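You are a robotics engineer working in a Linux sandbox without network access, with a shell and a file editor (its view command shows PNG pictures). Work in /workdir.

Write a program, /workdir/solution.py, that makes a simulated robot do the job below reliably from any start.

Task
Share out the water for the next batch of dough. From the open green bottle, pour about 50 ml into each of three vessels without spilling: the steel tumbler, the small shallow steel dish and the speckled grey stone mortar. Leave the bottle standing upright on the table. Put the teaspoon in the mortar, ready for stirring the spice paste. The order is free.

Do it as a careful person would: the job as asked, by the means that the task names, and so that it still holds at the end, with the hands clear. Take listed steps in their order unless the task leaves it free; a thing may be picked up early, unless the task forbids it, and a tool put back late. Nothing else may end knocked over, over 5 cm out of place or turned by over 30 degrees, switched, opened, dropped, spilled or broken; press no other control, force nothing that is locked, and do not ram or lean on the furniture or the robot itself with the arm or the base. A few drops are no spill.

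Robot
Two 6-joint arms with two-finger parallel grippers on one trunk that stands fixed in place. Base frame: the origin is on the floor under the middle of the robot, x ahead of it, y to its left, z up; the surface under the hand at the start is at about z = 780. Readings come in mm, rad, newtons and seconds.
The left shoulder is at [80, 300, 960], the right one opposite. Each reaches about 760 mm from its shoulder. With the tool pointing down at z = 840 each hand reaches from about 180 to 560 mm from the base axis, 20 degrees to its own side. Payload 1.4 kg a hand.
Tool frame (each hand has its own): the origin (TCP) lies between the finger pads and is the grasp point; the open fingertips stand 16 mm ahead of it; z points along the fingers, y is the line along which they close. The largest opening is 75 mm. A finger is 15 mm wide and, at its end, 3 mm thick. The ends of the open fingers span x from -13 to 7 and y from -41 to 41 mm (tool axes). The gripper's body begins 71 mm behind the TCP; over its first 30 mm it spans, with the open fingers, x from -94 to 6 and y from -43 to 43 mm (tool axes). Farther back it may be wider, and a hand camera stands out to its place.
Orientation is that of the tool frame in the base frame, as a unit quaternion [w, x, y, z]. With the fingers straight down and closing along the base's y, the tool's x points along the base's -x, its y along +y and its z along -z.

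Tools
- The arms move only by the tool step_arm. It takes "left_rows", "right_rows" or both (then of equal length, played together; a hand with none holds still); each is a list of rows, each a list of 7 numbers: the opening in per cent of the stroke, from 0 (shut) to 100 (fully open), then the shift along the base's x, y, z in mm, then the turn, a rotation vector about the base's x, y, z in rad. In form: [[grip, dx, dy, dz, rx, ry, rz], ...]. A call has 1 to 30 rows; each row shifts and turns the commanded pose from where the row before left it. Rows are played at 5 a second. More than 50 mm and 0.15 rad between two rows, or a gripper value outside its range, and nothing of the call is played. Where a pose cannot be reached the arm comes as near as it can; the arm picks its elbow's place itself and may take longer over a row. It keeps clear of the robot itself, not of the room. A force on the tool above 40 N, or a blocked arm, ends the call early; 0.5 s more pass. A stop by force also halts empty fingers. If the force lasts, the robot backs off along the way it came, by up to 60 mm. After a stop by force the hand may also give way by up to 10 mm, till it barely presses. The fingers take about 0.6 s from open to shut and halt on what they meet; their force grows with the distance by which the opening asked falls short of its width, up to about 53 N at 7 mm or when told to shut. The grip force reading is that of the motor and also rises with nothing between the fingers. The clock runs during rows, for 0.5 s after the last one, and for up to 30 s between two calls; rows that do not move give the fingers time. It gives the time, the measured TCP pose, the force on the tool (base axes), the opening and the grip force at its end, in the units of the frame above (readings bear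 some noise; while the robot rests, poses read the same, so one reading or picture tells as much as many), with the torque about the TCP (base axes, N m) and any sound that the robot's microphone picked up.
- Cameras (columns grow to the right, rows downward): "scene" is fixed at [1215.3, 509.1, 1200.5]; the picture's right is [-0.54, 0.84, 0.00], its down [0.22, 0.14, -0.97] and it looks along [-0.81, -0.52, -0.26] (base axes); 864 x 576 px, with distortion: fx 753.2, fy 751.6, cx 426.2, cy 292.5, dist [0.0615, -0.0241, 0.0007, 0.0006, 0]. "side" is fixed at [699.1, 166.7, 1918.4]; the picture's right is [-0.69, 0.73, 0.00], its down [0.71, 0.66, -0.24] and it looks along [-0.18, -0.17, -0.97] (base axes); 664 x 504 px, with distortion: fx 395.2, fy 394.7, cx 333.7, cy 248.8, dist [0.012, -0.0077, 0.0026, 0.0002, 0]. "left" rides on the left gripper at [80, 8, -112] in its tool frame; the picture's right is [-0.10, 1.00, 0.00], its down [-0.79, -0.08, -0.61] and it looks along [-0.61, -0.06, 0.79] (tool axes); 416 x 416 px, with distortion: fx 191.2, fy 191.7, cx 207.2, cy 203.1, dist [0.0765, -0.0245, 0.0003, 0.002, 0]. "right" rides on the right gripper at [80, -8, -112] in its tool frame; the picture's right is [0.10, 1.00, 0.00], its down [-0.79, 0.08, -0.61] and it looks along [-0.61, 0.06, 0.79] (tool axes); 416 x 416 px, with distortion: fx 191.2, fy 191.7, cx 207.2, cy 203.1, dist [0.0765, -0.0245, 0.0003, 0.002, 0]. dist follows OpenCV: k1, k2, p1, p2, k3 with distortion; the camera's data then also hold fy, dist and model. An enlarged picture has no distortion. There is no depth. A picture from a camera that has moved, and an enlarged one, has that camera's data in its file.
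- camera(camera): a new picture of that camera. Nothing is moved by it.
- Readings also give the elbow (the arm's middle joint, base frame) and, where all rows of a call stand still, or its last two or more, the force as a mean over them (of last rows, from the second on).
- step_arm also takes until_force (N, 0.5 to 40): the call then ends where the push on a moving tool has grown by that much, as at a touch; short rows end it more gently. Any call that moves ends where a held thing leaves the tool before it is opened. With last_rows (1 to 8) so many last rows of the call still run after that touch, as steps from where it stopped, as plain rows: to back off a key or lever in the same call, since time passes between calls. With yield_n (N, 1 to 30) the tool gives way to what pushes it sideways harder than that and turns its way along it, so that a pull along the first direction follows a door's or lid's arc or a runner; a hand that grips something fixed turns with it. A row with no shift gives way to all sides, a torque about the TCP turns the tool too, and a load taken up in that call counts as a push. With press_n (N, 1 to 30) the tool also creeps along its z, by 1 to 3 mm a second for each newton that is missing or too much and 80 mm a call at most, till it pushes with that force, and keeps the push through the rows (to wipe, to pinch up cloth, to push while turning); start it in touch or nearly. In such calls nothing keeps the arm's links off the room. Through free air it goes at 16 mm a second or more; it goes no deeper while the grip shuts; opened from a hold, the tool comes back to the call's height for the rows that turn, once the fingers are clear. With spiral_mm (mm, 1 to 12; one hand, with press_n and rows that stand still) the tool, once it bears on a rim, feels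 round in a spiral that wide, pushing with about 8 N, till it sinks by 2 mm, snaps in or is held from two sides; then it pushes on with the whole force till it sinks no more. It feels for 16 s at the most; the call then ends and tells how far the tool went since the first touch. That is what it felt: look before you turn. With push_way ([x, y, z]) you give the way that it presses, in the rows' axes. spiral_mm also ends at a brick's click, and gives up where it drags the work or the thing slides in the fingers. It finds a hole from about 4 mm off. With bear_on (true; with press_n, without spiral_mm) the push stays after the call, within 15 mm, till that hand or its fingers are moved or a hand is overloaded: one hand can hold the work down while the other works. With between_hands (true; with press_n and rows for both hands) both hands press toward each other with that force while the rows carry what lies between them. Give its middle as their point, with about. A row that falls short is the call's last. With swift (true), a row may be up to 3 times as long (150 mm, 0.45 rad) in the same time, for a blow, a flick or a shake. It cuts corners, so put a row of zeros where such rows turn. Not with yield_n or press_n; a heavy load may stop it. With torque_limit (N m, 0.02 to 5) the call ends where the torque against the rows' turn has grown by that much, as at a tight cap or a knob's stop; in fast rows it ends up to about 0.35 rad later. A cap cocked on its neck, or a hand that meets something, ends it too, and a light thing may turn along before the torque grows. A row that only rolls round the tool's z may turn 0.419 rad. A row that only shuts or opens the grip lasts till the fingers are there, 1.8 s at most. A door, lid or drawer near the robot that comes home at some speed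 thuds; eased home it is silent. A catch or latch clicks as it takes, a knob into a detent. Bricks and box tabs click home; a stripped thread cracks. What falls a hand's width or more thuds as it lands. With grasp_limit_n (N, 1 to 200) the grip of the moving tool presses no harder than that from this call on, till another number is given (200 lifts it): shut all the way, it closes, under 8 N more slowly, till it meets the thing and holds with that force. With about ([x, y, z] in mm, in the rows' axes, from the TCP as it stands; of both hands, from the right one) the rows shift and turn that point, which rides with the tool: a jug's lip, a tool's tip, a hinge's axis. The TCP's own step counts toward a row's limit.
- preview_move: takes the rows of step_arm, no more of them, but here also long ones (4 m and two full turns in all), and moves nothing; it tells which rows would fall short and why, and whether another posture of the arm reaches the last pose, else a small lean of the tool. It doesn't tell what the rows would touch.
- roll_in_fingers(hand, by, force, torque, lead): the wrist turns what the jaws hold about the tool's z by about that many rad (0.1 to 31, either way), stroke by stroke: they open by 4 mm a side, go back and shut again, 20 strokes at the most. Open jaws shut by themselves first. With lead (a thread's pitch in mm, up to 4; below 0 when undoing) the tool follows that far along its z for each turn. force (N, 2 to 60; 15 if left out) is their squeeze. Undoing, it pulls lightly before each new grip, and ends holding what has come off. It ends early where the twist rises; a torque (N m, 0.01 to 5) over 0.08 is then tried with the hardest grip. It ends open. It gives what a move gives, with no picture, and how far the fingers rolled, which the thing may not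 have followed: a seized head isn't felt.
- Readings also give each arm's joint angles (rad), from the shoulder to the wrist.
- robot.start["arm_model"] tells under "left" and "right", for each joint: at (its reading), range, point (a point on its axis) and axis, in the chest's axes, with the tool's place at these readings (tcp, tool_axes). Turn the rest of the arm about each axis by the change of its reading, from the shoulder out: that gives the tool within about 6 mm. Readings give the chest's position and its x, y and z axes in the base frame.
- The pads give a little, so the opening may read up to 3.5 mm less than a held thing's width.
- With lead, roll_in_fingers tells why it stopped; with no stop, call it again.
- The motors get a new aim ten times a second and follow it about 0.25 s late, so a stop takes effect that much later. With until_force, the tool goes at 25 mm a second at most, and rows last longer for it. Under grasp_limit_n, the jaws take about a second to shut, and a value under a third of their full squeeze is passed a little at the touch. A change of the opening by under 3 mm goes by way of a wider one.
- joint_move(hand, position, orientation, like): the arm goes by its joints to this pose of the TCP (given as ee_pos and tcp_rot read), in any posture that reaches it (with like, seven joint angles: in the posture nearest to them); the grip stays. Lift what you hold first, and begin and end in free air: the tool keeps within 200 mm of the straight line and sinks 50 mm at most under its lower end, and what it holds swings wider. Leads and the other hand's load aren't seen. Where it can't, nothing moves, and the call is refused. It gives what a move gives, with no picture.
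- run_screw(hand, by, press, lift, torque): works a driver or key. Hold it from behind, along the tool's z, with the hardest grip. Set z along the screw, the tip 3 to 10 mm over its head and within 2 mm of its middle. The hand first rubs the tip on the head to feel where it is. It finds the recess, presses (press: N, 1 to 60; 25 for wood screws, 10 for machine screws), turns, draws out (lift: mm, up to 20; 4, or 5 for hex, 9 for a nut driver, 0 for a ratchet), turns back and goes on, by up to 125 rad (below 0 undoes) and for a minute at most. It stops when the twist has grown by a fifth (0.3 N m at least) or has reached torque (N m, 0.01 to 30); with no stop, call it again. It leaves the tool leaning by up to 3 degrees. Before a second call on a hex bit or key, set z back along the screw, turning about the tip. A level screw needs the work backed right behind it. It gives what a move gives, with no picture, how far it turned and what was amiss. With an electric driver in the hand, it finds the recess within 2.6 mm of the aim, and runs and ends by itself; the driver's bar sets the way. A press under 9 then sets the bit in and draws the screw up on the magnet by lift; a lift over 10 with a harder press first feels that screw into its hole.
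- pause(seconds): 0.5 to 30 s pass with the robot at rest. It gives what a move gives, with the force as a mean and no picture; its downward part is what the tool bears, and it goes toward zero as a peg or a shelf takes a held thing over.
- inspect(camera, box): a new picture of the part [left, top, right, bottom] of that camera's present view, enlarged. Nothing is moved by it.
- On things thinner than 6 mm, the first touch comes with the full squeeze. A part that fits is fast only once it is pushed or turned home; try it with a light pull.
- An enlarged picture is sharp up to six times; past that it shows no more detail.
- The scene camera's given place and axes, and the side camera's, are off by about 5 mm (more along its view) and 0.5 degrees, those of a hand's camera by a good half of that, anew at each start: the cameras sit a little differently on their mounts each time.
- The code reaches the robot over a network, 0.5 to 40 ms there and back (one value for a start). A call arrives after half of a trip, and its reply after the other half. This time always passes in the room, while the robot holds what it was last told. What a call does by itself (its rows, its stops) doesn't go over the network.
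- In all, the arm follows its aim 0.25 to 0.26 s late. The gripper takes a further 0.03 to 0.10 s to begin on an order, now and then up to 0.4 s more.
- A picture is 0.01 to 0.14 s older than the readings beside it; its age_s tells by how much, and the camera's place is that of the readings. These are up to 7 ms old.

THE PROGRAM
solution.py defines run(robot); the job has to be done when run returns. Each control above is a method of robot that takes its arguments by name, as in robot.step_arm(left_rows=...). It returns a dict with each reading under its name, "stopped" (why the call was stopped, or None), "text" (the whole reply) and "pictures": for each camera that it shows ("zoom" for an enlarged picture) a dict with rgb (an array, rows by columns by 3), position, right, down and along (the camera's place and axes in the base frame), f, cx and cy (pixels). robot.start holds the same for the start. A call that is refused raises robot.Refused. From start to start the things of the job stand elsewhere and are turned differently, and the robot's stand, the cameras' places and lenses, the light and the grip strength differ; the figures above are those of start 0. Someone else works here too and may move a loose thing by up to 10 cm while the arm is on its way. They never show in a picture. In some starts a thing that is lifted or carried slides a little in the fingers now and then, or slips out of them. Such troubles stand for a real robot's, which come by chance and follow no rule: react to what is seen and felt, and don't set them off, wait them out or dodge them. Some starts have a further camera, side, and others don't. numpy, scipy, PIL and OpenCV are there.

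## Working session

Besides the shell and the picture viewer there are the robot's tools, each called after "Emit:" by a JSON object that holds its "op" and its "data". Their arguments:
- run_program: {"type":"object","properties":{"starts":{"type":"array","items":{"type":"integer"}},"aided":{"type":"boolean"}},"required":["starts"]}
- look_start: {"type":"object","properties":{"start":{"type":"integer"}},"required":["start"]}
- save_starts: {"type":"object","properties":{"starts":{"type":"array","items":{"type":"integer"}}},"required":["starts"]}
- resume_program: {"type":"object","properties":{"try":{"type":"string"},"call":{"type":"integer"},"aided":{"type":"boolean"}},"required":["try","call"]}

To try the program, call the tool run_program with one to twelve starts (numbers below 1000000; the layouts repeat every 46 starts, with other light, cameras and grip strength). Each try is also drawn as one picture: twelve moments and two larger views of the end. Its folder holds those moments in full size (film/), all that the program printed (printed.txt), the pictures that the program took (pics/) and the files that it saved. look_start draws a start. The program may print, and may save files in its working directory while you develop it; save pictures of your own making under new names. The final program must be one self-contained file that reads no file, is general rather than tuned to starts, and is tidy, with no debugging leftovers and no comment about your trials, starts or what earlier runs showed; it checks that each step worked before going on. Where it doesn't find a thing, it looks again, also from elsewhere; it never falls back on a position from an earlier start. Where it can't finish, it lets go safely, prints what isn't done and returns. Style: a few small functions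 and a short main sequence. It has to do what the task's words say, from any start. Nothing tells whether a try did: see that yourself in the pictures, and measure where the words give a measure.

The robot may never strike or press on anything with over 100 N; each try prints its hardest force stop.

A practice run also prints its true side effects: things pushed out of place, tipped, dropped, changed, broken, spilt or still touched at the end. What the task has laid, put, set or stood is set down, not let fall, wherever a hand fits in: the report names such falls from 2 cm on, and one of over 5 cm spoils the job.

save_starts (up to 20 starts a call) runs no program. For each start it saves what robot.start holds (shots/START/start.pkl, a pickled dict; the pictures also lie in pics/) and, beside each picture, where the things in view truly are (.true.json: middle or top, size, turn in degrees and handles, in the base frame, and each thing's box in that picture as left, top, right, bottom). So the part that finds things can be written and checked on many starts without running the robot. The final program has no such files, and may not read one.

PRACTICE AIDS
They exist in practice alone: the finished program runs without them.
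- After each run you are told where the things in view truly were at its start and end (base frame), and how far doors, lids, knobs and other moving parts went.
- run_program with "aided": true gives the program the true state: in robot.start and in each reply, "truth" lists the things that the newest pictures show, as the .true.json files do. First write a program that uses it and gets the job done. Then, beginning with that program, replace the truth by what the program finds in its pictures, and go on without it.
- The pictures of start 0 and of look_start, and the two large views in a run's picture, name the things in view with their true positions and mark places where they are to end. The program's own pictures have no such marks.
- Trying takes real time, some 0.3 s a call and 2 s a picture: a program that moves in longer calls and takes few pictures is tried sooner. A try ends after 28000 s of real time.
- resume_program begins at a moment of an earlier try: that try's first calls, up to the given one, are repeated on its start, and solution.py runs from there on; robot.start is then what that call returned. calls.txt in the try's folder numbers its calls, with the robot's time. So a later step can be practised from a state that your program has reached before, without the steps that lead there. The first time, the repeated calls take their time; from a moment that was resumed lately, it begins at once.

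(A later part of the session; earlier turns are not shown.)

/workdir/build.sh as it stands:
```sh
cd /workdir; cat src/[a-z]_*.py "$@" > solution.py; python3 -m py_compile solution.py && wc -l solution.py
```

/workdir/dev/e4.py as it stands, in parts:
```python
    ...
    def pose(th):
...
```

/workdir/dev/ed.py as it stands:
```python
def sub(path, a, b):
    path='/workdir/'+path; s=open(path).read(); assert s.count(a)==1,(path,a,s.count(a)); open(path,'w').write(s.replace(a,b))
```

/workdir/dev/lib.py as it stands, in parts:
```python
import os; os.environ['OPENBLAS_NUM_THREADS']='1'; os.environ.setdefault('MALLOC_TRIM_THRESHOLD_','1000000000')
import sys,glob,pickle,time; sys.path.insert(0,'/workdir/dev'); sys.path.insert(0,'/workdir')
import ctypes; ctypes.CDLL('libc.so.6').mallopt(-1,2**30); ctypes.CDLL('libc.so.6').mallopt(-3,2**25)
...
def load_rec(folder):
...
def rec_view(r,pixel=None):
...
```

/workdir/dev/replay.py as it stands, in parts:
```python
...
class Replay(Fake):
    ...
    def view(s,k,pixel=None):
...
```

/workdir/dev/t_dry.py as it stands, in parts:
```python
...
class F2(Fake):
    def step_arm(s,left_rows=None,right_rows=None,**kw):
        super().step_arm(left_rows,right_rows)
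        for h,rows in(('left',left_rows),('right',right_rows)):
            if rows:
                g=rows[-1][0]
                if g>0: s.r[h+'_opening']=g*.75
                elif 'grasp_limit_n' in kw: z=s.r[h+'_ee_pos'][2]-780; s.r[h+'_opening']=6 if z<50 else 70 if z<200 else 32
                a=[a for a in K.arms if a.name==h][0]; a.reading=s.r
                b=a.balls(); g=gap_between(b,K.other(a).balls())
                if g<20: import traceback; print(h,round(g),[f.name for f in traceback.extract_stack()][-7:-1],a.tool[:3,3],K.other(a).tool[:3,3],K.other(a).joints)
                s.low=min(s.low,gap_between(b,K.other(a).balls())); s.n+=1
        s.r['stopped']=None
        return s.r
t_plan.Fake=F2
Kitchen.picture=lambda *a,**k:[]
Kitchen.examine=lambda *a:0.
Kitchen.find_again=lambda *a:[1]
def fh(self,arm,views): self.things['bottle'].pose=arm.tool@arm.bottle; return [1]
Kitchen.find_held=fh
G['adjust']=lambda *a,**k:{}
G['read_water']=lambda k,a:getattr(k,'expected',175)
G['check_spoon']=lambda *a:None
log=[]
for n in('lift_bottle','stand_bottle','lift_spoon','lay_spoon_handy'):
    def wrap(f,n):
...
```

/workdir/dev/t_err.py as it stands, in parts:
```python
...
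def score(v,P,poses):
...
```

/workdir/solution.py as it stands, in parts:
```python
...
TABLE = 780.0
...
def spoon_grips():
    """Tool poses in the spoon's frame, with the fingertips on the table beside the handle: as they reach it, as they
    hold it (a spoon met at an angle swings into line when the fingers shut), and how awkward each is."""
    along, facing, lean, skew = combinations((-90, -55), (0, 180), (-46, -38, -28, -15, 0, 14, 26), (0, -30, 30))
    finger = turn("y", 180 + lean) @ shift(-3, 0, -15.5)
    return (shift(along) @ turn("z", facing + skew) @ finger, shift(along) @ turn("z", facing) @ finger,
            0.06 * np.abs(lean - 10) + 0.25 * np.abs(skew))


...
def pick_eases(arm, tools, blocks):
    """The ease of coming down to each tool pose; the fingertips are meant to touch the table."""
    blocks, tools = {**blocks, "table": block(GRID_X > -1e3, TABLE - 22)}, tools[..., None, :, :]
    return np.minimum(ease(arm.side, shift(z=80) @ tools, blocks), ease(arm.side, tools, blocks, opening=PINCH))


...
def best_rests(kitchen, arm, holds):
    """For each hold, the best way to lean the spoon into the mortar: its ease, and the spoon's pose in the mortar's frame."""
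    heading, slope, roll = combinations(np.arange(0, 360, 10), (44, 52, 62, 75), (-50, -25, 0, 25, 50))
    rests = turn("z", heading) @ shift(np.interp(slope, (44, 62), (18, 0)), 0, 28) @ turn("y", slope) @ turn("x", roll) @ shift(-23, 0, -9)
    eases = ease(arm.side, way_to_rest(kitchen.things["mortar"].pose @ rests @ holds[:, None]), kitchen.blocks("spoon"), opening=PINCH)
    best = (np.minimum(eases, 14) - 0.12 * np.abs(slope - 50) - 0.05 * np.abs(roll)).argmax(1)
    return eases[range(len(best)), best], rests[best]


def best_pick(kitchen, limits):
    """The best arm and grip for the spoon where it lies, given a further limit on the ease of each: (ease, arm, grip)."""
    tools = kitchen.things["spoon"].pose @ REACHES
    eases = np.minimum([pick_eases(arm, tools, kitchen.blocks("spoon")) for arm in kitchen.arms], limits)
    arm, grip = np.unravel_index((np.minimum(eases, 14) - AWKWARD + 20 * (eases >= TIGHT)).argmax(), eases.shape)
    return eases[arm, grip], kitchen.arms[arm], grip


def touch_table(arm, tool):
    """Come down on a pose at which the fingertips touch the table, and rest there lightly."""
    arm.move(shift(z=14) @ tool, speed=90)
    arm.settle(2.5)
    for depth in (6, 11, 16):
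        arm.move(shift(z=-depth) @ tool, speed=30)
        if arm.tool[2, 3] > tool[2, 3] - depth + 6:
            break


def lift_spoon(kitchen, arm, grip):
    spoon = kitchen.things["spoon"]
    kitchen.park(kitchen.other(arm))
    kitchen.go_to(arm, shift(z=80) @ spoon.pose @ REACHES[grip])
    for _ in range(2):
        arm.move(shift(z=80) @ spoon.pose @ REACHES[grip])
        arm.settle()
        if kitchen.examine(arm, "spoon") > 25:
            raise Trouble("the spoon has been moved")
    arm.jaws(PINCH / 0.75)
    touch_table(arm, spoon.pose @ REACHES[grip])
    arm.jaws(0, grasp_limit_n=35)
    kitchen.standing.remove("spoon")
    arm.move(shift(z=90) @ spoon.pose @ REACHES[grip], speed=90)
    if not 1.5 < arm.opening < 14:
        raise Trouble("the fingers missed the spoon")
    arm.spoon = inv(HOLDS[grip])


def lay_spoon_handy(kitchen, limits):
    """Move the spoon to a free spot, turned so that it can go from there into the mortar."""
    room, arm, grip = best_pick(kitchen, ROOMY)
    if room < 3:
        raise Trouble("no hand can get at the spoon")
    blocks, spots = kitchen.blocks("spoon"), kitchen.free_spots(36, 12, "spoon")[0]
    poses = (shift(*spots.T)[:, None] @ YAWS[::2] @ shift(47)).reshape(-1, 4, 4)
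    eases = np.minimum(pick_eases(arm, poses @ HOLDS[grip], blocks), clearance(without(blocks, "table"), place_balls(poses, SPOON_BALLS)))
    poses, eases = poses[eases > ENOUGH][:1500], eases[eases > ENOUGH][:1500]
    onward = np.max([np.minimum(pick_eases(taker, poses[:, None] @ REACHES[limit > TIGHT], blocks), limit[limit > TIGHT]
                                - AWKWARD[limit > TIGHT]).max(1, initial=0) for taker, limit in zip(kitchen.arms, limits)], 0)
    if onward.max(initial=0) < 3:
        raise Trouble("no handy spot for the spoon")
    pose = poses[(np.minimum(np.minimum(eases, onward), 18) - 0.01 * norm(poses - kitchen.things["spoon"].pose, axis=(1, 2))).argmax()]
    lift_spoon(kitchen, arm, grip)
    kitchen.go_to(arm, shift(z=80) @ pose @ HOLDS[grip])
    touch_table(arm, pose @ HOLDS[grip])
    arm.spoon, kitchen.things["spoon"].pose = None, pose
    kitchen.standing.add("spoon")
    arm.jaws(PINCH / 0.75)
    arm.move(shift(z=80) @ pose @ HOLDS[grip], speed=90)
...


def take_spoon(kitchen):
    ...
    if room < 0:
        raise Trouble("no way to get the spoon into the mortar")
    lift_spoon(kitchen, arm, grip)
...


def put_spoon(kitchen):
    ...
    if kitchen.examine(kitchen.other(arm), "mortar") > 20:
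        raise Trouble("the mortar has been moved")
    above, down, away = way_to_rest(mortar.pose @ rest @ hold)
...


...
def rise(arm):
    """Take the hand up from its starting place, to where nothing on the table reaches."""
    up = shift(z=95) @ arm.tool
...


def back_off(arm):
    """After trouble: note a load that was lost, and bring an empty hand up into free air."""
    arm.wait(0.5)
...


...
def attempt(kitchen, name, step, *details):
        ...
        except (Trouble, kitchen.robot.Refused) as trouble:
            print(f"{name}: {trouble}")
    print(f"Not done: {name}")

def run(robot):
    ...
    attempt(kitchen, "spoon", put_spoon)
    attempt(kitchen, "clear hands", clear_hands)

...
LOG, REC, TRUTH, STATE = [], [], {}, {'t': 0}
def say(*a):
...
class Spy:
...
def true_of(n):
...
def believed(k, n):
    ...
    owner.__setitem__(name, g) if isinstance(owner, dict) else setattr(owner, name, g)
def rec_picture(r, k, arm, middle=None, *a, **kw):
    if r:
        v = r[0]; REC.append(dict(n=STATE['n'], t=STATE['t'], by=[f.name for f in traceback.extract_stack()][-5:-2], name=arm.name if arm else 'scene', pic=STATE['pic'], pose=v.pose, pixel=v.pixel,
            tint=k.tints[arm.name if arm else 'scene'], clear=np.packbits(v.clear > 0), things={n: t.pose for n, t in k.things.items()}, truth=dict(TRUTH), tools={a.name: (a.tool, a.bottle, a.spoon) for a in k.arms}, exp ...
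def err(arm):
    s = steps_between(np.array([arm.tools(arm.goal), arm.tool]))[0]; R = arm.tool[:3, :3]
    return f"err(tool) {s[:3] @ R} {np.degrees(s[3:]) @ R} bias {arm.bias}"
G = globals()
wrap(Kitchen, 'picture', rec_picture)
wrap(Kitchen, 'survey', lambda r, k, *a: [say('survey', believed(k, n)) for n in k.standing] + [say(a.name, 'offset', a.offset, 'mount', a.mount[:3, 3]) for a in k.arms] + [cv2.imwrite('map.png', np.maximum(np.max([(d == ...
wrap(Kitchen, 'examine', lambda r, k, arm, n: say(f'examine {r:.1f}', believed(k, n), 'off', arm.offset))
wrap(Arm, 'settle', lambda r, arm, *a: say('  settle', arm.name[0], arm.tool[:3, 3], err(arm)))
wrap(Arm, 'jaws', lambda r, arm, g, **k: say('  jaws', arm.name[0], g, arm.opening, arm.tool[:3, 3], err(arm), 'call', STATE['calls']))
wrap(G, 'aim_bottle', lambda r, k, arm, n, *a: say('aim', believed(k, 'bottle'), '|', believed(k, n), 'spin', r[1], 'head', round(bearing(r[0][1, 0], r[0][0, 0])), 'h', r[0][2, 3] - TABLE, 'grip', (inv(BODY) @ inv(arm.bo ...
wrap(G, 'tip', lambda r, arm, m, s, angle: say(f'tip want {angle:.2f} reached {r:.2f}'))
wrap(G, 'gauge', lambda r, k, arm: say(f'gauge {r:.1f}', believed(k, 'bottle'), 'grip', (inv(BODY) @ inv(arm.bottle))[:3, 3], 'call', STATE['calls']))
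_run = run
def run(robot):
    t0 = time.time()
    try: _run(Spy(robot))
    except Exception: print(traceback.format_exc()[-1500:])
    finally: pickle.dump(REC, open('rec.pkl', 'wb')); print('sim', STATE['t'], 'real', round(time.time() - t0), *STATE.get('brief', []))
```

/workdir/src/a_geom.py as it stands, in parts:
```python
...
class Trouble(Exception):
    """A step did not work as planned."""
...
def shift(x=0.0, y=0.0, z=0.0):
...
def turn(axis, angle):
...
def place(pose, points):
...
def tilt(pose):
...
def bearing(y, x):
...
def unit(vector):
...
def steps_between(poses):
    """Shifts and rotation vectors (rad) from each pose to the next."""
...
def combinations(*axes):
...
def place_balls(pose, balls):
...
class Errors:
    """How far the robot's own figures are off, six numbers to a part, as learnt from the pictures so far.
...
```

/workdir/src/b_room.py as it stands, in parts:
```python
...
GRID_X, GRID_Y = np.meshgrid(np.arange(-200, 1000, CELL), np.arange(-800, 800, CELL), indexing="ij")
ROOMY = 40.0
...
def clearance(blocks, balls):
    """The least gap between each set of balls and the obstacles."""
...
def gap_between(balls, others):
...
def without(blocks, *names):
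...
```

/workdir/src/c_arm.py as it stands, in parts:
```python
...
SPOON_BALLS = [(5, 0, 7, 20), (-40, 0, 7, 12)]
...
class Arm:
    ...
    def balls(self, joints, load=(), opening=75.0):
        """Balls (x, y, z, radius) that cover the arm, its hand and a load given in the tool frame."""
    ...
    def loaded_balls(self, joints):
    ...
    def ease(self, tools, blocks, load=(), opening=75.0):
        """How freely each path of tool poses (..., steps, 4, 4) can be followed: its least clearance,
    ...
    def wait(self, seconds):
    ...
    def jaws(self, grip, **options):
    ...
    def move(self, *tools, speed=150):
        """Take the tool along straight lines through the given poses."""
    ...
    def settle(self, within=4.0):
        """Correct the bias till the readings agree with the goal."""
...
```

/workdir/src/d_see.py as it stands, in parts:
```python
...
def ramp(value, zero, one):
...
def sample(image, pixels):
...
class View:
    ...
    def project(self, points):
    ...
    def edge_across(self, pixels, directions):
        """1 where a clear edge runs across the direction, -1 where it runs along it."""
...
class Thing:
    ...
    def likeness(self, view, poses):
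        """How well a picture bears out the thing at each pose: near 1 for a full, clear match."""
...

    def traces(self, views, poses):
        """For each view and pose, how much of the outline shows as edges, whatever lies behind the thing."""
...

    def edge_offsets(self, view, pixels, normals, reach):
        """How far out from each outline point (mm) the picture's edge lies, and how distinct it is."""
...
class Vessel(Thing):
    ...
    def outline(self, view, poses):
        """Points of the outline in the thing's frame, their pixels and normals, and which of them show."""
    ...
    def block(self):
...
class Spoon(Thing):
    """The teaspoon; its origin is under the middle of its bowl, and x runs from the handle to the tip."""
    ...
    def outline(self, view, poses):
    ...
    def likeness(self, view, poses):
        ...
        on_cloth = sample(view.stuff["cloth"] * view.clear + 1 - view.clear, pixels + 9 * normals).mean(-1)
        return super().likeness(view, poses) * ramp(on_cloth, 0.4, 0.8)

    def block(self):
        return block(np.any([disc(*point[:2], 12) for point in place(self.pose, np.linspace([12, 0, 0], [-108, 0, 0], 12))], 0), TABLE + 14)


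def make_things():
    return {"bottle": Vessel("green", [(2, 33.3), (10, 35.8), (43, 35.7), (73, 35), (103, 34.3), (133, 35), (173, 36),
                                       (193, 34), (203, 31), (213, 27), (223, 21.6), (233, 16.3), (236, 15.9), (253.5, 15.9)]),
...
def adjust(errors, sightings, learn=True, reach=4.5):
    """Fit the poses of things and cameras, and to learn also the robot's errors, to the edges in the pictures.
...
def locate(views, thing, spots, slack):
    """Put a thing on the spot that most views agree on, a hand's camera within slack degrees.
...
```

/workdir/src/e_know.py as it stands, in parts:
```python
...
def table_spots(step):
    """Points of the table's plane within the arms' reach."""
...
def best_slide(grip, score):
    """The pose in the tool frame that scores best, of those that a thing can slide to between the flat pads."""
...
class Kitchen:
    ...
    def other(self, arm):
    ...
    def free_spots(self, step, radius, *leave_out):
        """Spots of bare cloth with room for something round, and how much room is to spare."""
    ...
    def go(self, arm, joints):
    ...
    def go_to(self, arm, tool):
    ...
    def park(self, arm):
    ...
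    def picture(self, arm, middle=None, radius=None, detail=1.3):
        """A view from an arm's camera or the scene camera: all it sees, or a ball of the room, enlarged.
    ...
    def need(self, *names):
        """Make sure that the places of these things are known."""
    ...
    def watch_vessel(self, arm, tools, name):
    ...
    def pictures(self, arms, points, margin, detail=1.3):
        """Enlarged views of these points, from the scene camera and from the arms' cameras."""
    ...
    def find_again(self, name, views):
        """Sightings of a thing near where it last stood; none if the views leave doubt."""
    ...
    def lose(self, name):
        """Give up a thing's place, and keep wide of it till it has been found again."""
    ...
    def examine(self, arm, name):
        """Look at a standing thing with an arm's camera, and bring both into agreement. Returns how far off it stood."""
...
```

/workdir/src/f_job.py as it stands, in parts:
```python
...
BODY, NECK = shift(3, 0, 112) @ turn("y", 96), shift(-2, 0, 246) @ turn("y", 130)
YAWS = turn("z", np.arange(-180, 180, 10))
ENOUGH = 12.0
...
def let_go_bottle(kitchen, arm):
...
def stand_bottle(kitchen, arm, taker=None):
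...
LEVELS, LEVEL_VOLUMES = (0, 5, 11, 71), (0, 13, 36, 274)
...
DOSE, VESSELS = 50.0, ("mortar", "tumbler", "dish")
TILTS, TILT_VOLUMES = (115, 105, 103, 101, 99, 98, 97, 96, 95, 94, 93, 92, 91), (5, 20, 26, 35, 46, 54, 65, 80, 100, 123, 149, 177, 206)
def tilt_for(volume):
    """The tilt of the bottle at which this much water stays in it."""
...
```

```bash
cd /workdir && cat > src/g_spoon.py <<'E'


# ---------------------------------------------------------------- the teaspoon

PINCH, TIGHT = 30.0, 7.0


def spoon_grips():
    """Tool poses in the spoon's frame, with the fingertips on the table beside the handle: as they reach it, as they
    hold it (a spoon met at an angle swings into line when the fingers shut), and how awkward each is."""
    along, facing, lean, skew = combinations((-90, -55), (0, 180), (-46, -38, -28, -15, 0, 14, 26), (0, -30, 30))
    finger = turn("y", 180 + lean) @ shift(-3, 0, -15.5)
    return (shift(along) @ turn("z", facing + skew) @ finger, shift(along) @ turn("z", facing) @ finger,
            0.06 * np.abs(lean - 10) + 0.25 * np.abs(skew))


REACHES, HOLDS, AWKWARD = spoon_grips()


def pick_eases(arm, tools, blocks):
    """The ease of coming down to each tool pose; the fingertips are meant to touch the table."""
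    blocks, tools = {**blocks, "table": block(GRID_X > -1e3, TABLE - 22)}, tools[..., None, :, :]
    return np.minimum(arm.ease(shift(z=50) @ tools, blocks), arm.ease(tools, blocks, opening=PINCH))


def way_to_rest(tools):
    return np.stack([shift(z=95) @ tools, tools, shift(z=25) @ tools @ shift(z=-35)], -3)


def best_rests(kitchen, arm, holds):
    """For each hold, the best way to lean the spoon into the mortar: its ease, and the spoon's pose in the mortar's frame."""
    heading, slope, roll = combinations(np.arange(0, 360, 10), (44, 52, 62, 75), (-50, -25, 0, 25, 50))
    rests = turn("z", heading) @ shift(np.interp(slope, (44, 62), (18, 0)), 0, 26) @ turn("y", slope) @ turn("x", roll) @ shift(-23, 0, -9)
    eases = arm.ease(way_to_rest(kitchen.things["mortar"].pose @ rests @ holds[:, None]), kitchen.blocks("spoon"), opening=PINCH)
    best = (np.minimum(eases, 14) - 0.12 * np.abs(slope - 50) - 0.05 * np.abs(roll)).argmax(1)
    return eases[range(len(best)), best], rests[best]


def best_pick(kitchen, limits):
    """The best arm and grip for the spoon where it lies, given a further limit on the ease of each: (ease, arm, grip)."""
    tools = kitchen.things["spoon"].pose @ REACHES
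    eases = np.minimum([pick_eases(arm, tools, kitchen.blocks("spoon")) for arm in kitchen.arms], limits)
    arm, grip = np.unravel_index((np.minimum(eases, 14) - AWKWARD + 20 * (eases >= TIGHT)).argmax(), eases.shape)
    return eases[arm, grip], kitchen.arms[arm], grip


def touch_table(arm, tool):
    """Come down on a pose at which the fingertips touch the table, and rest there lightly."""
    arm.move(shift(z=14) @ tool, speed=90)
    arm.settle(2.5)
    for depth in (6, 11, 16):
        arm.move(shift(z=-depth) @ tool, speed=30)
        if arm.tool[2, 3] > tool[2, 3] - depth + 6:
            break


def lift_spoon(kitchen, arm, grip):
    spoon = kitchen.things["spoon"]
    kitchen.park(kitchen.other(arm))
    kitchen.go_to(arm, shift(z=80) @ spoon.pose @ REACHES[grip])
    for up in (80, 55):
        arm.move(shift(z=up) @ spoon.pose @ REACHES[grip])
        arm.settle()
        if kitchen.examine(arm, "spoon") > 25:
            raise Trouble("the spoon has been moved")
    arm.jaws(PINCH / 0.75)
    touch_table(arm, spoon.pose @ REACHES[grip])
    arm.jaws(0, grasp_limit_n=35)
    arm.move(shift(z=90) @ spoon.pose @ REACHES[grip], speed=90)
    if not 1.5 < arm.opening < 14:
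        raise Trouble("the fingers missed the spoon")
    arm.spoon = inv(HOLDS[grip])
    kitchen.standing.remove("spoon")


def free_beds(kitchen, arm, hold):
    """Poses in which an arm can lay the spoon on the bare cloth, nearest to its last place first, and their eases."""
    blocks, spots = kitchen.blocks("spoon"), kitchen.free_spots(36, 12, "spoon")[0]
    spots = spots[np.argsort(norm(spots - kitchen.things["spoon"].pose[:3, 3], axis=1))]
    poses = (shift(*spots.T)[:, None] @ YAWS[::2] @ shift(47)).reshape(-1, 4, 4)
    eases = np.minimum(pick_eases(arm, poses @ hold, blocks), clearance(without(blocks, "table"), place_balls(poses, SPOON_BALLS)))
    if not (eases > ENOUGH).any():
        raise Trouble("no free spot for the spoon")
    return poses[eases > ENOUGH][:1500], eases[eases > ENOUGH][:1500]


def lay_spoon(kitchen, arm, pose):
    tool = pose @ inv(arm.spoon)
    kitchen.park(kitchen.other(arm))
    kitchen.go_to(arm, shift(z=80) @ tool)
    touch_table(arm, tool)
    arm.spoon, kitchen.things["spoon"].pose = None, pose
    kitchen.standing.add("spoon")
    arm.jaws(PINCH / 0.75)
    arm.move(shift(z=80) @ tool, speed=90)
    arm.jaws(100)


def lay_spoon_handy(kitchen, limits):
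    """Move the spoon to a free spot, turned so that it can go from there into the mortar."""
    room, arm, grip = best_pick(kitchen, ROOMY)
    if room < 3:
        raise Trouble("no hand can get at the spoon")
    poses, eases = free_beds(kitchen, arm, HOLDS[grip])
    onward = np.max([np.minimum(pick_eases(taker, poses[:, None] @ REACHES[limit > TIGHT], kitchen.blocks("spoon")),
                                (limit - AWKWARD)[limit > TIGHT]).max(1, initial=0) for taker, limit in zip(kitchen.arms, limits)], 0)
    if onward.max() < 3:
        raise Trouble("no handy spot for the spoon")
    lift_spoon(kitchen, arm, grip)
    lay_spoon(kitchen, arm, poses[np.minimum(np.minimum(eases, onward), 15).argmax()])


def take_spoon(kitchen):
    kitchen.need("spoon", "mortar")
    limits = [best_rests(kitchen, arm, HOLDS)[0] for arm in kitchen.arms]
    if best_pick(kitchen, limits)[0] < TIGHT:
        lay_spoon_handy(kitchen, limits)
    room, arm, grip = best_pick(kitchen, limits)
    if room < 0:
        raise Trouble("no way to get the spoon into the mortar")
    lift_spoon(kitchen, arm, grip)
    return arm


def spoon_in_mortar(kitchen):
    """Whether the pictures show the spoon's handle leaning on the mortar's rim."""
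    mortar, spoon = kitchen.things["mortar"], kitchen.things["spoon"]
    heading, skew, slope = combinations(np.arange(0, 360, 3), range(-30, 31, 6), range(40, 65, 4))
    poses = mortar.pose @ turn("z", heading) @ shift(-52, 0, 88) @ turn("z", skew) @ turn("y", slope) @ shift(68, 0, -6)
    traces = spoon.traces(kitchen.pictures(kitchen.arms, place(mortar.pose, mortar.core), 90), poses)
    return len(traces) > 1 and np.sort(traces, 0)[-2:].mean(0).max() > 0.3


def lower_spoon(kitchen, arm):
    """Line the held spoon up over the mortar by the pictures, lower it in and let go."""
    mortar, spoon = kitchen.things["mortar"], kitchen.things["spoon"]
    rest = best_rests(kitchen, arm, inv(arm.spoon)[None])[1][0]
    kitchen.watch_vessel(arm, way_to_rest(mortar.pose @ rest @ inv(arm.spoon)), "mortar")
    arm.settle()
    if kitchen.examine(kitchen.other(arm), "mortar") > 20:
        raise Trouble("the mortar has been moved")
    views = kitchen.picture(arm) + kitchen.pictures([kitchen.other(arm)], place(arm.tool @ arm.spoon, spoon.points), 50)
    arm.spoon = best_slide(arm.spoon, lambda grips: spoon.traces(views, arm.tool @ grips).sum(0))
    rest = best_rests(kitchen, arm, inv(arm.spoon)[None], rest)[1][0]
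    above, down, away = way_to_rest(mortar.pose @ rest @ inv(arm.spoon))
    for tool in (above, shift(z=20) @ down):
        arm.move(tool, speed=90)
        arm.settle(3)
    arm.move(down, speed=40)
    arm.spoon = None
    arm.jaws(PINCH / 0.75)
    arm.move(away, shift(z=80) @ away, speed=90)
    arm.jaws(100)


def put_spoon(kitchen):
    kitchen.need("mortar")
    arm = next((arm for arm in kitchen.arms if arm.spoon is not None), None)
    if not arm and "spoon" not in kitchen.standing and spoon_in_mortar(kitchen):
        return
    lower_spoon(kitchen, arm or take_spoon(kitchen))
    if not spoon_in_mortar(kitchen):
        raise Trouble("the spoon is not to be seen in the mortar")


# ---------------------------------------------------------------- the job

def rise(arm):
    """Take the hand up from its starting place, to where nothing on the table reaches."""
    up = shift(z=95) @ arm.tool
    arm.move(up, shift(*up[:2, 3], 1095) @ turn("y", 140))


def back_off(kitchen, arm):
    """After trouble: note a load that was lost, and bring an empty hand up into free air."""
    arm.wait(0.5)
    if arm.bottle is not None and arm.opening < 20:
        let_go_bottle(kitchen, arm)
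    if arm.opening < 1.5:
        arm.spoon = None
    if arm.bottle is None and arm.spoon is None:
        arm.jaws(100)
        if arm.tool[2, 3] < TABLE + 280:
            back = arm.tool @ shift(z=-60)
            arm.move(back, shift(z=70) @ back, speed=90)


def leave_bottle(kitchen):
    for arm in kitchen.arms:
        if arm.bottle is not None:
            stand_bottle(kitchen, arm)
    kitchen.need("bottle")


def clear_hands(kitchen):
    for arm in kitchen.arms:
        if arm.spoon is not None:
            lay_spoon(kitchen, arm, free_beds(kitchen, arm, inv(arm.spoon))[0][0])
        kitchen.park(arm)


def attempt(kitchen, name, step, *details):
    for tries in range(6):
        try:
            for arm in kitchen.arms if tries else ():
                back_off(kitchen, arm)
            step(kitchen, *details)
            kitchen.done.add(name)
            return
        except (Trouble, kitchen.robot.Refused) as trouble:
            print(f"{name}: {trouble}")
    print(f"Not done: {name}")


def run(robot):
    kitchen = Kitchen(robot)
    for arm in kitchen.arms:
        rise(arm)
    for name in VESSELS:
        attempt(kitchen, name, pour, name)
    attempt(kitchen, "bottle", leave_bottle)
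    attempt(kitchen, "spoon", put_spoon)
    attempt(kitchen, "clear hands", clear_hands)
E
python3 - <<'E'
import sys; sys.path.insert(0,'/workdir/dev')
from ed import sub
sub('src/g_spoon.py','''    rest = best_rests(kitchen, arm, inv(arm.spoon)[None], rest)[1][0]
''','')
sub('src/g_spoon.py','''    arm.spoon = best_slide(arm.spoon, lambda grips: spoon.traces(views, arm.tool @ grips).sum(0))
''','''    held, arm.spoon = arm.spoon, best_slide(arm.spoon, lambda grips: spoon.traces(views, arm.tool @ grips).sum(0))
    if norm(place(arm.spoon - held, [(0, 0, 0)])) > 25:
        raise Trouble("the spoon has slid in the fingers")
''')
E
cat > dev/t_inm.py <<'E'
from lib import *
sp=Spoon()
for f in ('010_start0','010_start1','010_start3','010_start35'):
    R=load_rec(f)
    groups=[[r for r in R if r['by'][-1]=='check_spoon']]
    ks=[k for k,r in enumerate(R) if r['by'][-1] in('aim_bottle',) and r['name']!='scene'][:2]
    groups+=[R[k:k+2] for k in ks]
    groups+=[R[k:k+2] for k,r in enumerate(R) if r['by'][-1]=='examine' and r['name']!='scene' and any(t[2] is not None for t in r['tools'].values())]
    for g in groups:
        if not g: continue
        views=[rec_view(r,r['pixel']*(1.3/2.2 if r['by'][-1]=='check_spoon' and 0 else 1)) for r in g]; M=g[0]['things']['mortar']
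        heading, skew, slope = combinations(np.arange(0, 360, 3), range(-30, 31, 6), range(40, 65, 4))
        poses = M @ turn("z", heading) @ shift(-52, 0, 88) @ turn("z", skew) @ turn("y", slope) @ shift(68, 0, -6)
        t=sp.traces(views,poses); s=np.sort(t,0)[-2:].mean(0); i=s.argmax()
        print(f,g[0]['by'][-1],round(s[i],2),t[:,i],t.max(1),heading[i],skew[i],slope[i])
E
python3 dev/t_inm.py
```

```text
010_start0 check_spoon 0.28 [-0.07  0.3   0.25] [0.38 0.41 0.42] 81 -6 56
010_start0 aim_bottle 0.28 [0.39 0.17] [0.43 0.24] 267 6 44
010_start0 aim_bottle 0.31 [0.5  0.13] [0.51 0.25] 303 30 48
010_start0 examine 0.25 [0.09 0.4 ] [0.33 0.43] 21 30 44
010_start1 check_spoon 0.31 [ 0.37 -0.13  0.25] [0.39 0.43 0.39] 102 -18 44
010_start1 aim_bottle 0.23 [0.45 0.01] [0.47 0.35] 42 0 48
010_start1 aim_bottle 0.25 [0.48 0.02] [0.51 0.3 ] 87 24 64
010_start1 examine 0.27 [0.4  0.14] [0.4  0.33] 252 12 44
010_start3 check_spoon 0.39 [0.17 0.42 0.37] [0.38 0.42 0.49] 63 12 48
010_start3 aim_bottle 0.33 [0.27 0.38] [0.34 0.53] 210 24 40
010_start3 aim_bottle 0.33 [0.28 0.37] [0.32 0.5 ] 210 24 40
010_start3 examine 0.3 [0.24 0.36] [0.32 0.51] 222 18 40
010_start35 aim_bottle 0.32 [0.27 0.36] [0.31 0.38] 282 24 44
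010_start35 aim_bottle 0.31 [0.26 0.36] [0.3  0.36] 285 30 44
010_start35 examine 0.33 [0.31 0.35] [0.32 0.38] 297 30 40
```

```bash
cd /workdir && cat > dev/t_inm.py <<'E'
from lib import *
sp=Spoon()
x=np.linspace(-112,-50,16); mid=np.c_[x,x*0,np.interp(x,[-100,-66,-32],[3,7,13])]
def ridge(view,poses):
    px=view.project(place(poses,mid)); al=unit(np.gradient(px,axis=-2)); n=al[...,::-1]*[1,-1]
    mm=view.f/place(inv(view.pose),poses[0,None,:3,3])[0,2]
    e=lambda d:view.edge_across(px+d*mm*n,n)
    on=np.maximum((e(-3.5)+e(3.5))/2,(e(-1.5)+e(1.5))/2); off=np.maximum(e(-11),0)/2+np.maximum(e(11),0)/2
    return (sample(view.clear,px)*(on-off)).mean(-1)
for f in ('010_start0','010_start1','010_start3','010_start35'):
    R=load_rec(f)
    groups=[[r for r in R if r['by'][-1]=='check_spoon']]
    ks=[k for k,r in enumerate(R) if r['by'][-1] in('aim_bottle',) and r['name']!='scene'][:2]
    groups+=[R[k:k+2] for k in ks]
    groups+=[R[k:k+2] for k,r in enumerate(R) if r['by'][-1]=='examine' and r['name']!='scene' and any(t[2] is not None for t in r['tools'].values())]
    for g in groups:
        if not g: continue
        views=[rec_view(r,r['pixel']*(1.3/2.2 if r['by'][-1]=='check_spoon' else 1)) for r in g]; M=g[0]['things']['mortar']
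        heading, skew, slope,rr = combinations(np.arange(0, 360, 3), range(-30, 31, 6), range(40, 65, 4),(44,48,52))
        poses = M @ turn("z", heading) @ shift(-rr, 0, 88) @ turn("z", skew) @ turn("y", slope) @ shift(63, 0, -7)
        t=np.array([ridge(v,poses) for v in views]); s=np.sort(t,0)[-2:].mean(0); i=s.argmax(); s2=np.sort(t,0)[-2]
        print(f,g[0]['by'][-1],round(s[i],2),round(s2.max(),2),t[:,i],t.max(1),heading[i],skew[i],slope[i],rr[i])
E
python3 dev/t_inm.py
```

```text
010_start0 check_spoon 0.49 0.42 [ 0.62 -0.21  0.36] [0.7  0.69 0.62] 93 -12 64 44
010_start0 aim_bottle 0.3 0.11 [0.58 0.01] [0.61 0.36] 270 0 40 44
010_start0 aim_bottle 0.35 0.11 [ 0.75 -0.04] [0.75 0.36] 270 0 40 44
010_start0 examine 0.35 0.28 [0.24 0.45] [0.34 0.56] 264 -30 40 48
010_start1 check_spoon 0.53 0.5 [ 0.58 -0.08  0.49] [0.66 0.46 0.64] 102 -18 40 52
010_start1 aim_bottle 0.31 0.19 [0.52 0.1 ] [0.6  0.34] 63 -18 52 48
010_start1 aim_bottle 0.29 0.16 [ 0.63 -0.06] [0.63 0.24] 63 0 64 48
010_start1 examine 0.3 0.25 [0.34 0.25] [0.44 0.3 ] 249 6 40 52
010_start3 check_spoon 0.72 0.69 [0.69 0.31 0.76] [0.72 0.72 0.81] 69 0 48 48
010_start3 aim_bottle 0.27 0.25 [0.15 0.39] [0.36 0.39] 201 -24 40 52
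010_start3 aim_bottle 0.28 0.25 [0.37 0.19] [0.38 0.38] 222 12 40 52
010_start3 examine 0.26 0.25 [0.3  0.23] [0.46 0.37] 222 12 40 52
010_start35 aim_bottle 0.31 0.24 [0.39 0.23] [0.39 0.38] 273 0 40 52
010_start35 aim_bottle 0.28 0.2 [0.46 0.1 ] [0.46 0.46] 276 0 40 52
010_start35 examine 0.29 0.27 [0.39 0.19] [0.39 0.35] 273 0 40 52
```

```bash
cd /workdir && python3 - <<'E'
import sys; sys.path.insert(0,'/workdir/dev')
from ed import sub
s=open('src/d_see.py').read(); a=s.index('    def traces(self'); b=s.index('    def edge_offsets'); open('src/d_see.py','w').write(s[:a]+s[b:])
sub('src/d_see.py','''        return super().likeness(view, poses) * ramp(on_cloth, 0.4, 0.8)
''','''        return super().likeness(view, poses) * ramp(on_cloth, 0.4, 0.8)

    def trace(self, view, poses, up_to=np.inf):
        """How much of the outline, from the handle's end up to some x, shows as a lone edge against any background."""
        _, pixels, normals, _ = self.outline(view, poses)
        lone = view.edge_across(pixels, normals) - np.maximum(view.edge_across(pixels + 8 * normals, normals), 0)
        return (sample(view.clear, pixels) * lone)[..., self.points[:, 0] < up_to].mean(-1)
''')
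sub('src/g_spoon.py','''    heading, skew, slope = combinations(np.arange(0, 360, 3), range(-30, 31, 6), range(40, 65, 4))
    poses = mortar.pose @ turn("z", heading) @ shift(-52, 0, 88) @ turn("z", skew) @ turn("y", slope) @ shift(68, 0, -6)
    traces = spoon.traces(kitchen.pictures(kitchen.arms, place(mortar.pose, mortar.core), 90), poses)
    return len(traces) > 1 and np.sort(traces, 0)[-2:].mean(0).max() > 0.3
''','''    views = kitchen.pictures(kitchen.arms, place(mortar.pose, mortar.core), 90)
    adjust(kitchen.errors, kitchen.find_again("mortar", views) or kitchen.lose("mortar"))
    heading, rim, skew, slope = combinations(range(0, 360, 3), (44, 48, 52), range(-30, 31, 6), range(40, 65, 4))
    poses = mortar.pose @ turn("z", heading) @ shift(-rim, 0, 88) @ turn("z", skew) @ turn("y", slope) @ shift(63, 0, -7)
    return len(views) > 1 and np.sort([spoon.trace(view, poses, -45) for view in views], 0)[-2].max() > 0.36
''')
sub('src/g_spoon.py','spoon.traces(views, arm.tool @ grips).sum(0))','sum(spoon.trace(view, arm.tool @ grips) for view in views))')
s=open('dev/t_inm.py').read()
s=s.replace("t=np.array([ridge(v,poses) for v in views])","t=np.array([sp.trace(v,poses,-45) for v in views])").replace("M=g[0]['things']['mortar']","m=make_things()['mortar']; m.pose=g[0]['things']['mortar']; [setattr(v,'doubt',(3,3,3,.6,.6,.6)) for v in views]; sp_=table_spots(6); S=locate(views,m,sp_[norm(sp_-m.pose[:3,3],axis=1)<40],1.5); adjust(Errors(),S,False); M=m.pose")
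open('dev/t_inm.py','w').write(s)
E
python3 dev/t_inm.py
```

```text
010_start0 check_spoon 0.71 0.68 [0.74 0.68 0.36] [0.75 0.74 0.5 ] 78 6 52 44
010_start0 aim_bottle 0.19 0.06 [-0.    0.38] [0.26 0.38] 60 -12 56 44
010_start0 aim_bottle 0.21 0.06 [0.   0.41] [0.3  0.41] 60 -12 52 44
010_start0 examine 0.29 0.13 [0.06 0.52] [0.42 0.52] 21 30 40 44
010_start1 check_spoon 0.49 0.45 [ 0.45 -0.08  0.54] [0.52 0.39 0.59] 108 -24 44 48
010_start1 aim_bottle 0.23 0.09 [ 0.5  -0.05] [0.63 0.32] 51 0 56 52
010_start1 aim_bottle 0.3 0.12 [ 0.65 -0.05] [0.65 0.23] 60 0 64 52
010_start1 examine 0.19 0.16 [ 0.41 -0.04] [0.41 0.28] 318 -30 48 52
010_start3 check_spoon 0.69 0.66 [0.72 0.25 0.66] [0.76 0.67 0.85] 63 12 48 44
010_start3 aim_bottle 0.18 0.13 [0.32 0.05] [0.33 0.39] 105 -24 44 52
010_start3 aim_bottle 0.19 0.13 [0.13 0.25] [0.33 0.38] 225 0 44 52
010_start3 examine 0.17 0.12 [0.24 0.1 ] [0.34 0.37] 297 -6 40 52
010_start35 aim_bottle 0.2 0.16 [0.13 0.27] [0.33 0.33] 309 -12 48 52
010_start35 aim_bottle 0.18 0.13 [0.12 0.25] [0.3 0.3] 309 -12 48 52
010_start35 examine 0.21 0.14 [0.36 0.05] [0.36 0.33] 300 30 40 48
```

```bash
cd /workdir && sed -i 's/\[-2\].max() > 0.36/[-2].max() > 0.3/' src/g_spoon.py && python3 - <<'E'
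s=open('dev/hook.py').read()
a=s.index('def rec_picture')
s=s[:a]+'''def rec_picture(r, k, arm, middle=None, *a, **kw):
    if r:
        v = r[0]; REC.append(dict(n=STATE['n'], t=STATE['t'], by=[f.name for f in traceback.extract_stack() if f.name not in ('g', '<listcomp>', 'pictures', 'rec_picture', '<lambda>')][-3:], name=arm.name if arm else 'scene', pic=STATE['pic'], pose=v.pose, pixel=v.pixel,
            tint=k.tints[arm.name if arm else 'scene'], clear=np.packbits(v.clear > 0), things={n: t.pose for n, t in k.things.items()}, truth=dict(TRUTH), tools={a.name: (a.tool, a.bottle, a.spoon) for a in k.arms},
            joints={a.name: a.joints for a in k.arms}, errors=(k.errors.values, k.errors.spread), mounts={a.name: a.mount for a in k.arms}))
def err(arm):
    s = steps_between(np.array([arm.tools(arm.goal), arm.tool]))[0]; R = arm.tool[:3, :3]
    return f"err(tool) {s[:3] @ R} {np.degrees(s[3:]) @ R} bias {arm.bias}"
def held(k, arm):
    p = arm.tool @ arm.bottle; d = arm.bottle @ BODY
    return f"bottle {place(p, [(0, 0, 127)])[0]} tilt {tilt(p):.2f} slide {d[[0, 2], 3]} {bearing(d[0, 2], d[0, 0]):.1f} {true_of('bottle')}"
G = globals()
wrap(Kitchen, 'picture', rec_picture)
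wrap(Kitchen, 'survey', lambda r, k, *a: [say('survey', believed(k, n)) for n in k.standing] + [say('  ', p, k.errors[p]) for p in Errors.DOUBTS] + [cv2.imwrite('map.png', np.maximum(np.max([(d == 0) * min(2 * (top - TABLE) + 60, 255) for n, (d, top) in k.blocks('table').items()], 0), k.bare * 50).astype(np.uint8)[::-1, ::-1])])
wrap(Kitchen, 'examine', lambda r, k, arm, n: say(f'examine {r:.1f}', believed(k, n), 'off', k.errors[arm.name + ' joints']))
wrap(Kitchen, 'examine_grip', lambda r, k, arm, n=None, **kw: say('grip', held(k, arm), '|', believed(k, n) if n else ''))
wrap(Arm, 'settle', lambda r, arm, *a: say('  settle', arm.name[0], arm.tool[:3, 3], err(arm)))
wrap(Arm, 'jaws', lambda r, arm, g, **k: say('  jaws', arm.name[0], g, arm.opening, arm.tool[:3, 3], err(arm), 'call', STATE['calls']))
wrap(G, 'tip', lambda r, k, arm, n, lip, spin, angle: say(f'TIP {n} {arm.name} want {angle:.2f} reached {r and round(r, 2)} spin {spin} head {bearing(lip[1, 0], lip[0, 0]):.0f} h {lip[2, 3] - k.things[n].height:.0f}', 'call', STATE['calls']) or STATE['brief'].append(n[0] + ('x' if r is None else '')))
wrap(G, 'water_level', lambda r, k, v, p: say('  level', v.arm and v.arm.name, r))
wrap(G, 'gauge', lambda r, k, arm: say(f'GAUGE {r:.1f} eq tilt {tilt_for(r):.2f}', 'call', STATE['calls']) or STATE['brief'].append(round(r)))
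wrap(G, 'lift_bottle', lambda r, k, arm, g: STATE['brief'].append('L' + arm.name[0] + 'N' * (g is NECK)))
wrap(G, 'lift_spoon', lambda r, k, arm, g: say('lift_spoon', arm.name, g) or STATE['brief'].append('S' + arm.name[0]))
wrap(G, 'spoon_in_mortar', lambda r, k: say('in mortar', r, true_of('spoon'), true_of('mortar')) or STATE['brief'].append(f'in={r}'))
_slide = best_slide
def best_slide(grip, score):
    g = _slide(grip, score); d = g @ inv(grip); say('  slid by', d[[0, 2], 3], round(bearing(d[0, 2], d[0, 0]), 1), 'score', np.round(score(np.array([grip, g])) * 100)); return g
_print = print
def print(*a): say('PRINT', *a); _print(f"{STATE['t']:.0f}", *a)
_run = run
def run(robot):
    t0 = time.time(); STATE['brief'] = []
    try: _run(Spy(robot))
    except Exception: print(traceback.format_exc()[-1500:])
    finally: pickle.dump(REC, open('rec.pkl', 'wb')); print('real', round(time.time() - t0), *STATE['brief'])
'''
open('dev/hook.py','w').write(s)
s=open('dev/t_dry.py').read()
s=s.replace("b=a.balls(); g=gap_between(b,K.other(a).balls())","o=K.other(a); b=a.loaded_balls(a.joints); g=gap_between(b,o.loaded_balls(o.joints))").replace("gap_between(b,K.other(a).balls()))","g)")
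a=s.index("Kitchen.picture="); b=s.index("log=[]")
s=s[:a]+'''Kitchen.picture=lambda *a,**k:[]
Kitchen.examine=lambda *a:0.
def eg(k,arm,*a,**kw): k.true=min(k.true,np.interp(-tilt(arm.tool@arm.bottle),-np.array(TILTS),TILT_VOLUMES))
Kitchen.examine_grip=eg; Kitchen.true=181
Kitchen.pictures=lambda k,*a,**kw:[0,0] if kw else []
G['water_level']=lambda k,*a:np.interp(k.true,LEVEL_VOLUMES,LEVELS)
G['best_slide']=lambda g,s:g
G['spoon_in_mortar']=lambda *a:True
'''+s[b:]
open('dev/t_dry.py','w').write(s)
E
(python3 dev/t_dry.py $(seq 0 17) > /tmp/a.txt 2>&1 & python3 dev/t_dry.py $(seq 18 35) > /tmp/b.txt 2>&1; wait); cat /tmp/a.txt /tmp/b.txt | cut -c1-220
```

```text
0 sim 243s calls 130 cpu 11 gap 60 lift:rN stand:r[ 536 -280] lift:r stand:r[367 199] lift_spoon:r
1 sim 222s calls 111 cpu 9 gap 99 lift:l stand:l[512 151] lift_spoon:r
2 sim 237s calls 138 cpu 9 gap 61 lift:r stand:r[319 151] lift_spoon:r lay_spoon_handy lift_spoon:r
3 sim 215s calls 110 cpu 11 gap 60 lift:r stand:r[536   8] lift_spoon:r
4 sim 232s calls 128 cpu 11 gap 98 lift:rN stand:r[ 463 -279] lift:r stand:r[ 512 -135] lift_spoon:r
5 sim 217s calls 110 cpu 11 gap 35 lift:r stand:r[ 607 -304] lift_spoon:r
6 sim 213s calls 112 cpu 11 gap 100 lift:r stand:r[ 511 -136] lift_spoon:r
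7 sim 228s calls 111 cpu 9 gap 100 lift:l stand:l[464 152] lift_spoon:r
8 sim 211s calls 111 cpu 9 gap 60 lift:r stand:r[559 -87] lift_spoon:r
9 sim 214s calls 111 cpu 11 gap 63 lift:r stand:r[416 152] lift_spoon:r
10 sim 213s calls 111 cpu 10 gap 38 lift:l stand:l[463 200] lift_spoon:r
11 sim 210s calls 110 cpu 9 gap 59 lift:r stand:r[391 175] lift_spoon:r
12 sim 223s calls 111 cpu 11 gap 58 lift:r stand:r[319 224] lift_spoon:r
13 sim 231s calls 128 cpu 14 gap 56 lift:rN stand:r[ 464 -279] lift:r stand:r[ 607 -160] lift_spoon:r
14 sim 208s calls 111 cpu 12 gap 61 lift:r stand:r[511 -39] lift_spoon:r
15 sim 208s calls 110 cpu 16 gap 99 lift:r stand:r[416 128] lift_spoon:r
16 sim 203s calls 110 cpu 15 gap 41 lift:r stand:r[416 128] lift_spoon:r
17 sim 224s calls 129 cpu 11 gap 100 lift:lN stand:l[416 151] lift:l stand:l[560 248] lift_spoon:r
18 sim 245s calls 129 cpu 13 gap 58 lift:l stand:l[487 247] lift_spoon:r lay_spoon_handy lift_spoon:r
19 sim 225s calls 110 cpu 16 gap 41 lift:r stand:r[ 656 -159] lift_spoon:r
20 sim 207s calls 110 cpu 9 gap 60 lift:r stand:r[415 128] lift_spoon:r
21 sim 212s calls 111 cpu 12 gap 89 lift:r stand:r[368 199] lift_spoon:r
22 sim 206s calls 110 cpu 11 gap 67 lift:r stand:r[535 -88] lift_spoon:r
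23 sim 233s calls 129 cpu 11 gap 59 lift:rN stand:r[ 512 -136] lift:r stand:r[512 -39] lift_spoon:r
24 sim 239s calls 129 cpu 10 gap 60 lift:rN stand:r[ 367 -159] lift:r stand:r[391 199] lift_spoon:r
25 sim 200s calls 110 cpu 10 gap 57 lift:r stand:r[416 152] lift_spoon:r
26 sim 218s calls 111 cpu 10 gap 60 lift:r stand:r[ 560 -279] lift_spoon:r
27 sim 217s calls 111 cpu 11 gap 61 lift:r stand:r[368 224] lift_spoon:r
28 sim 262s calls 146 cpu 14 gap 51 lift:rN stand:r[ 463 -279] lift:r stand:r[559   8] lift_spoon:r lay_spoon_handy lift_spoon:r
29 sim 216s calls 110 cpu 12 gap 96 lift:r stand:r[ 583 -207] lift_spoon:r
30 sim 213s calls 111 cpu 14 gap 60 lift:r stand:r[ 511 -135] lift_spoon:r
31 sim 215s calls 110 cpu 13 gap 76 lift:r stand:r[ 608 -135] lift_spoon:r
32 sim 201s calls 110 cpu 14 gap 57 lift:r stand:r[488  56] lift_spoon:r
33 sim 246s calls 129 cpu 15 gap 60 lift:r stand:r[ 656 -208] lift_spoon:r lay_spoon_handy lift_spoon:r
34 sim 215s calls 110 cpu 10 gap 65 lift:r stand:r[511 -39] lift_spoon:r
35 sim 205s calls 110 cpu 12 gap 36 lift:r stand:r[ 560 -208] lift_spoon:r
```

```bash
cd /workdir && sh build.sh dev/hook.py
```

```text
1436 solution.py
```

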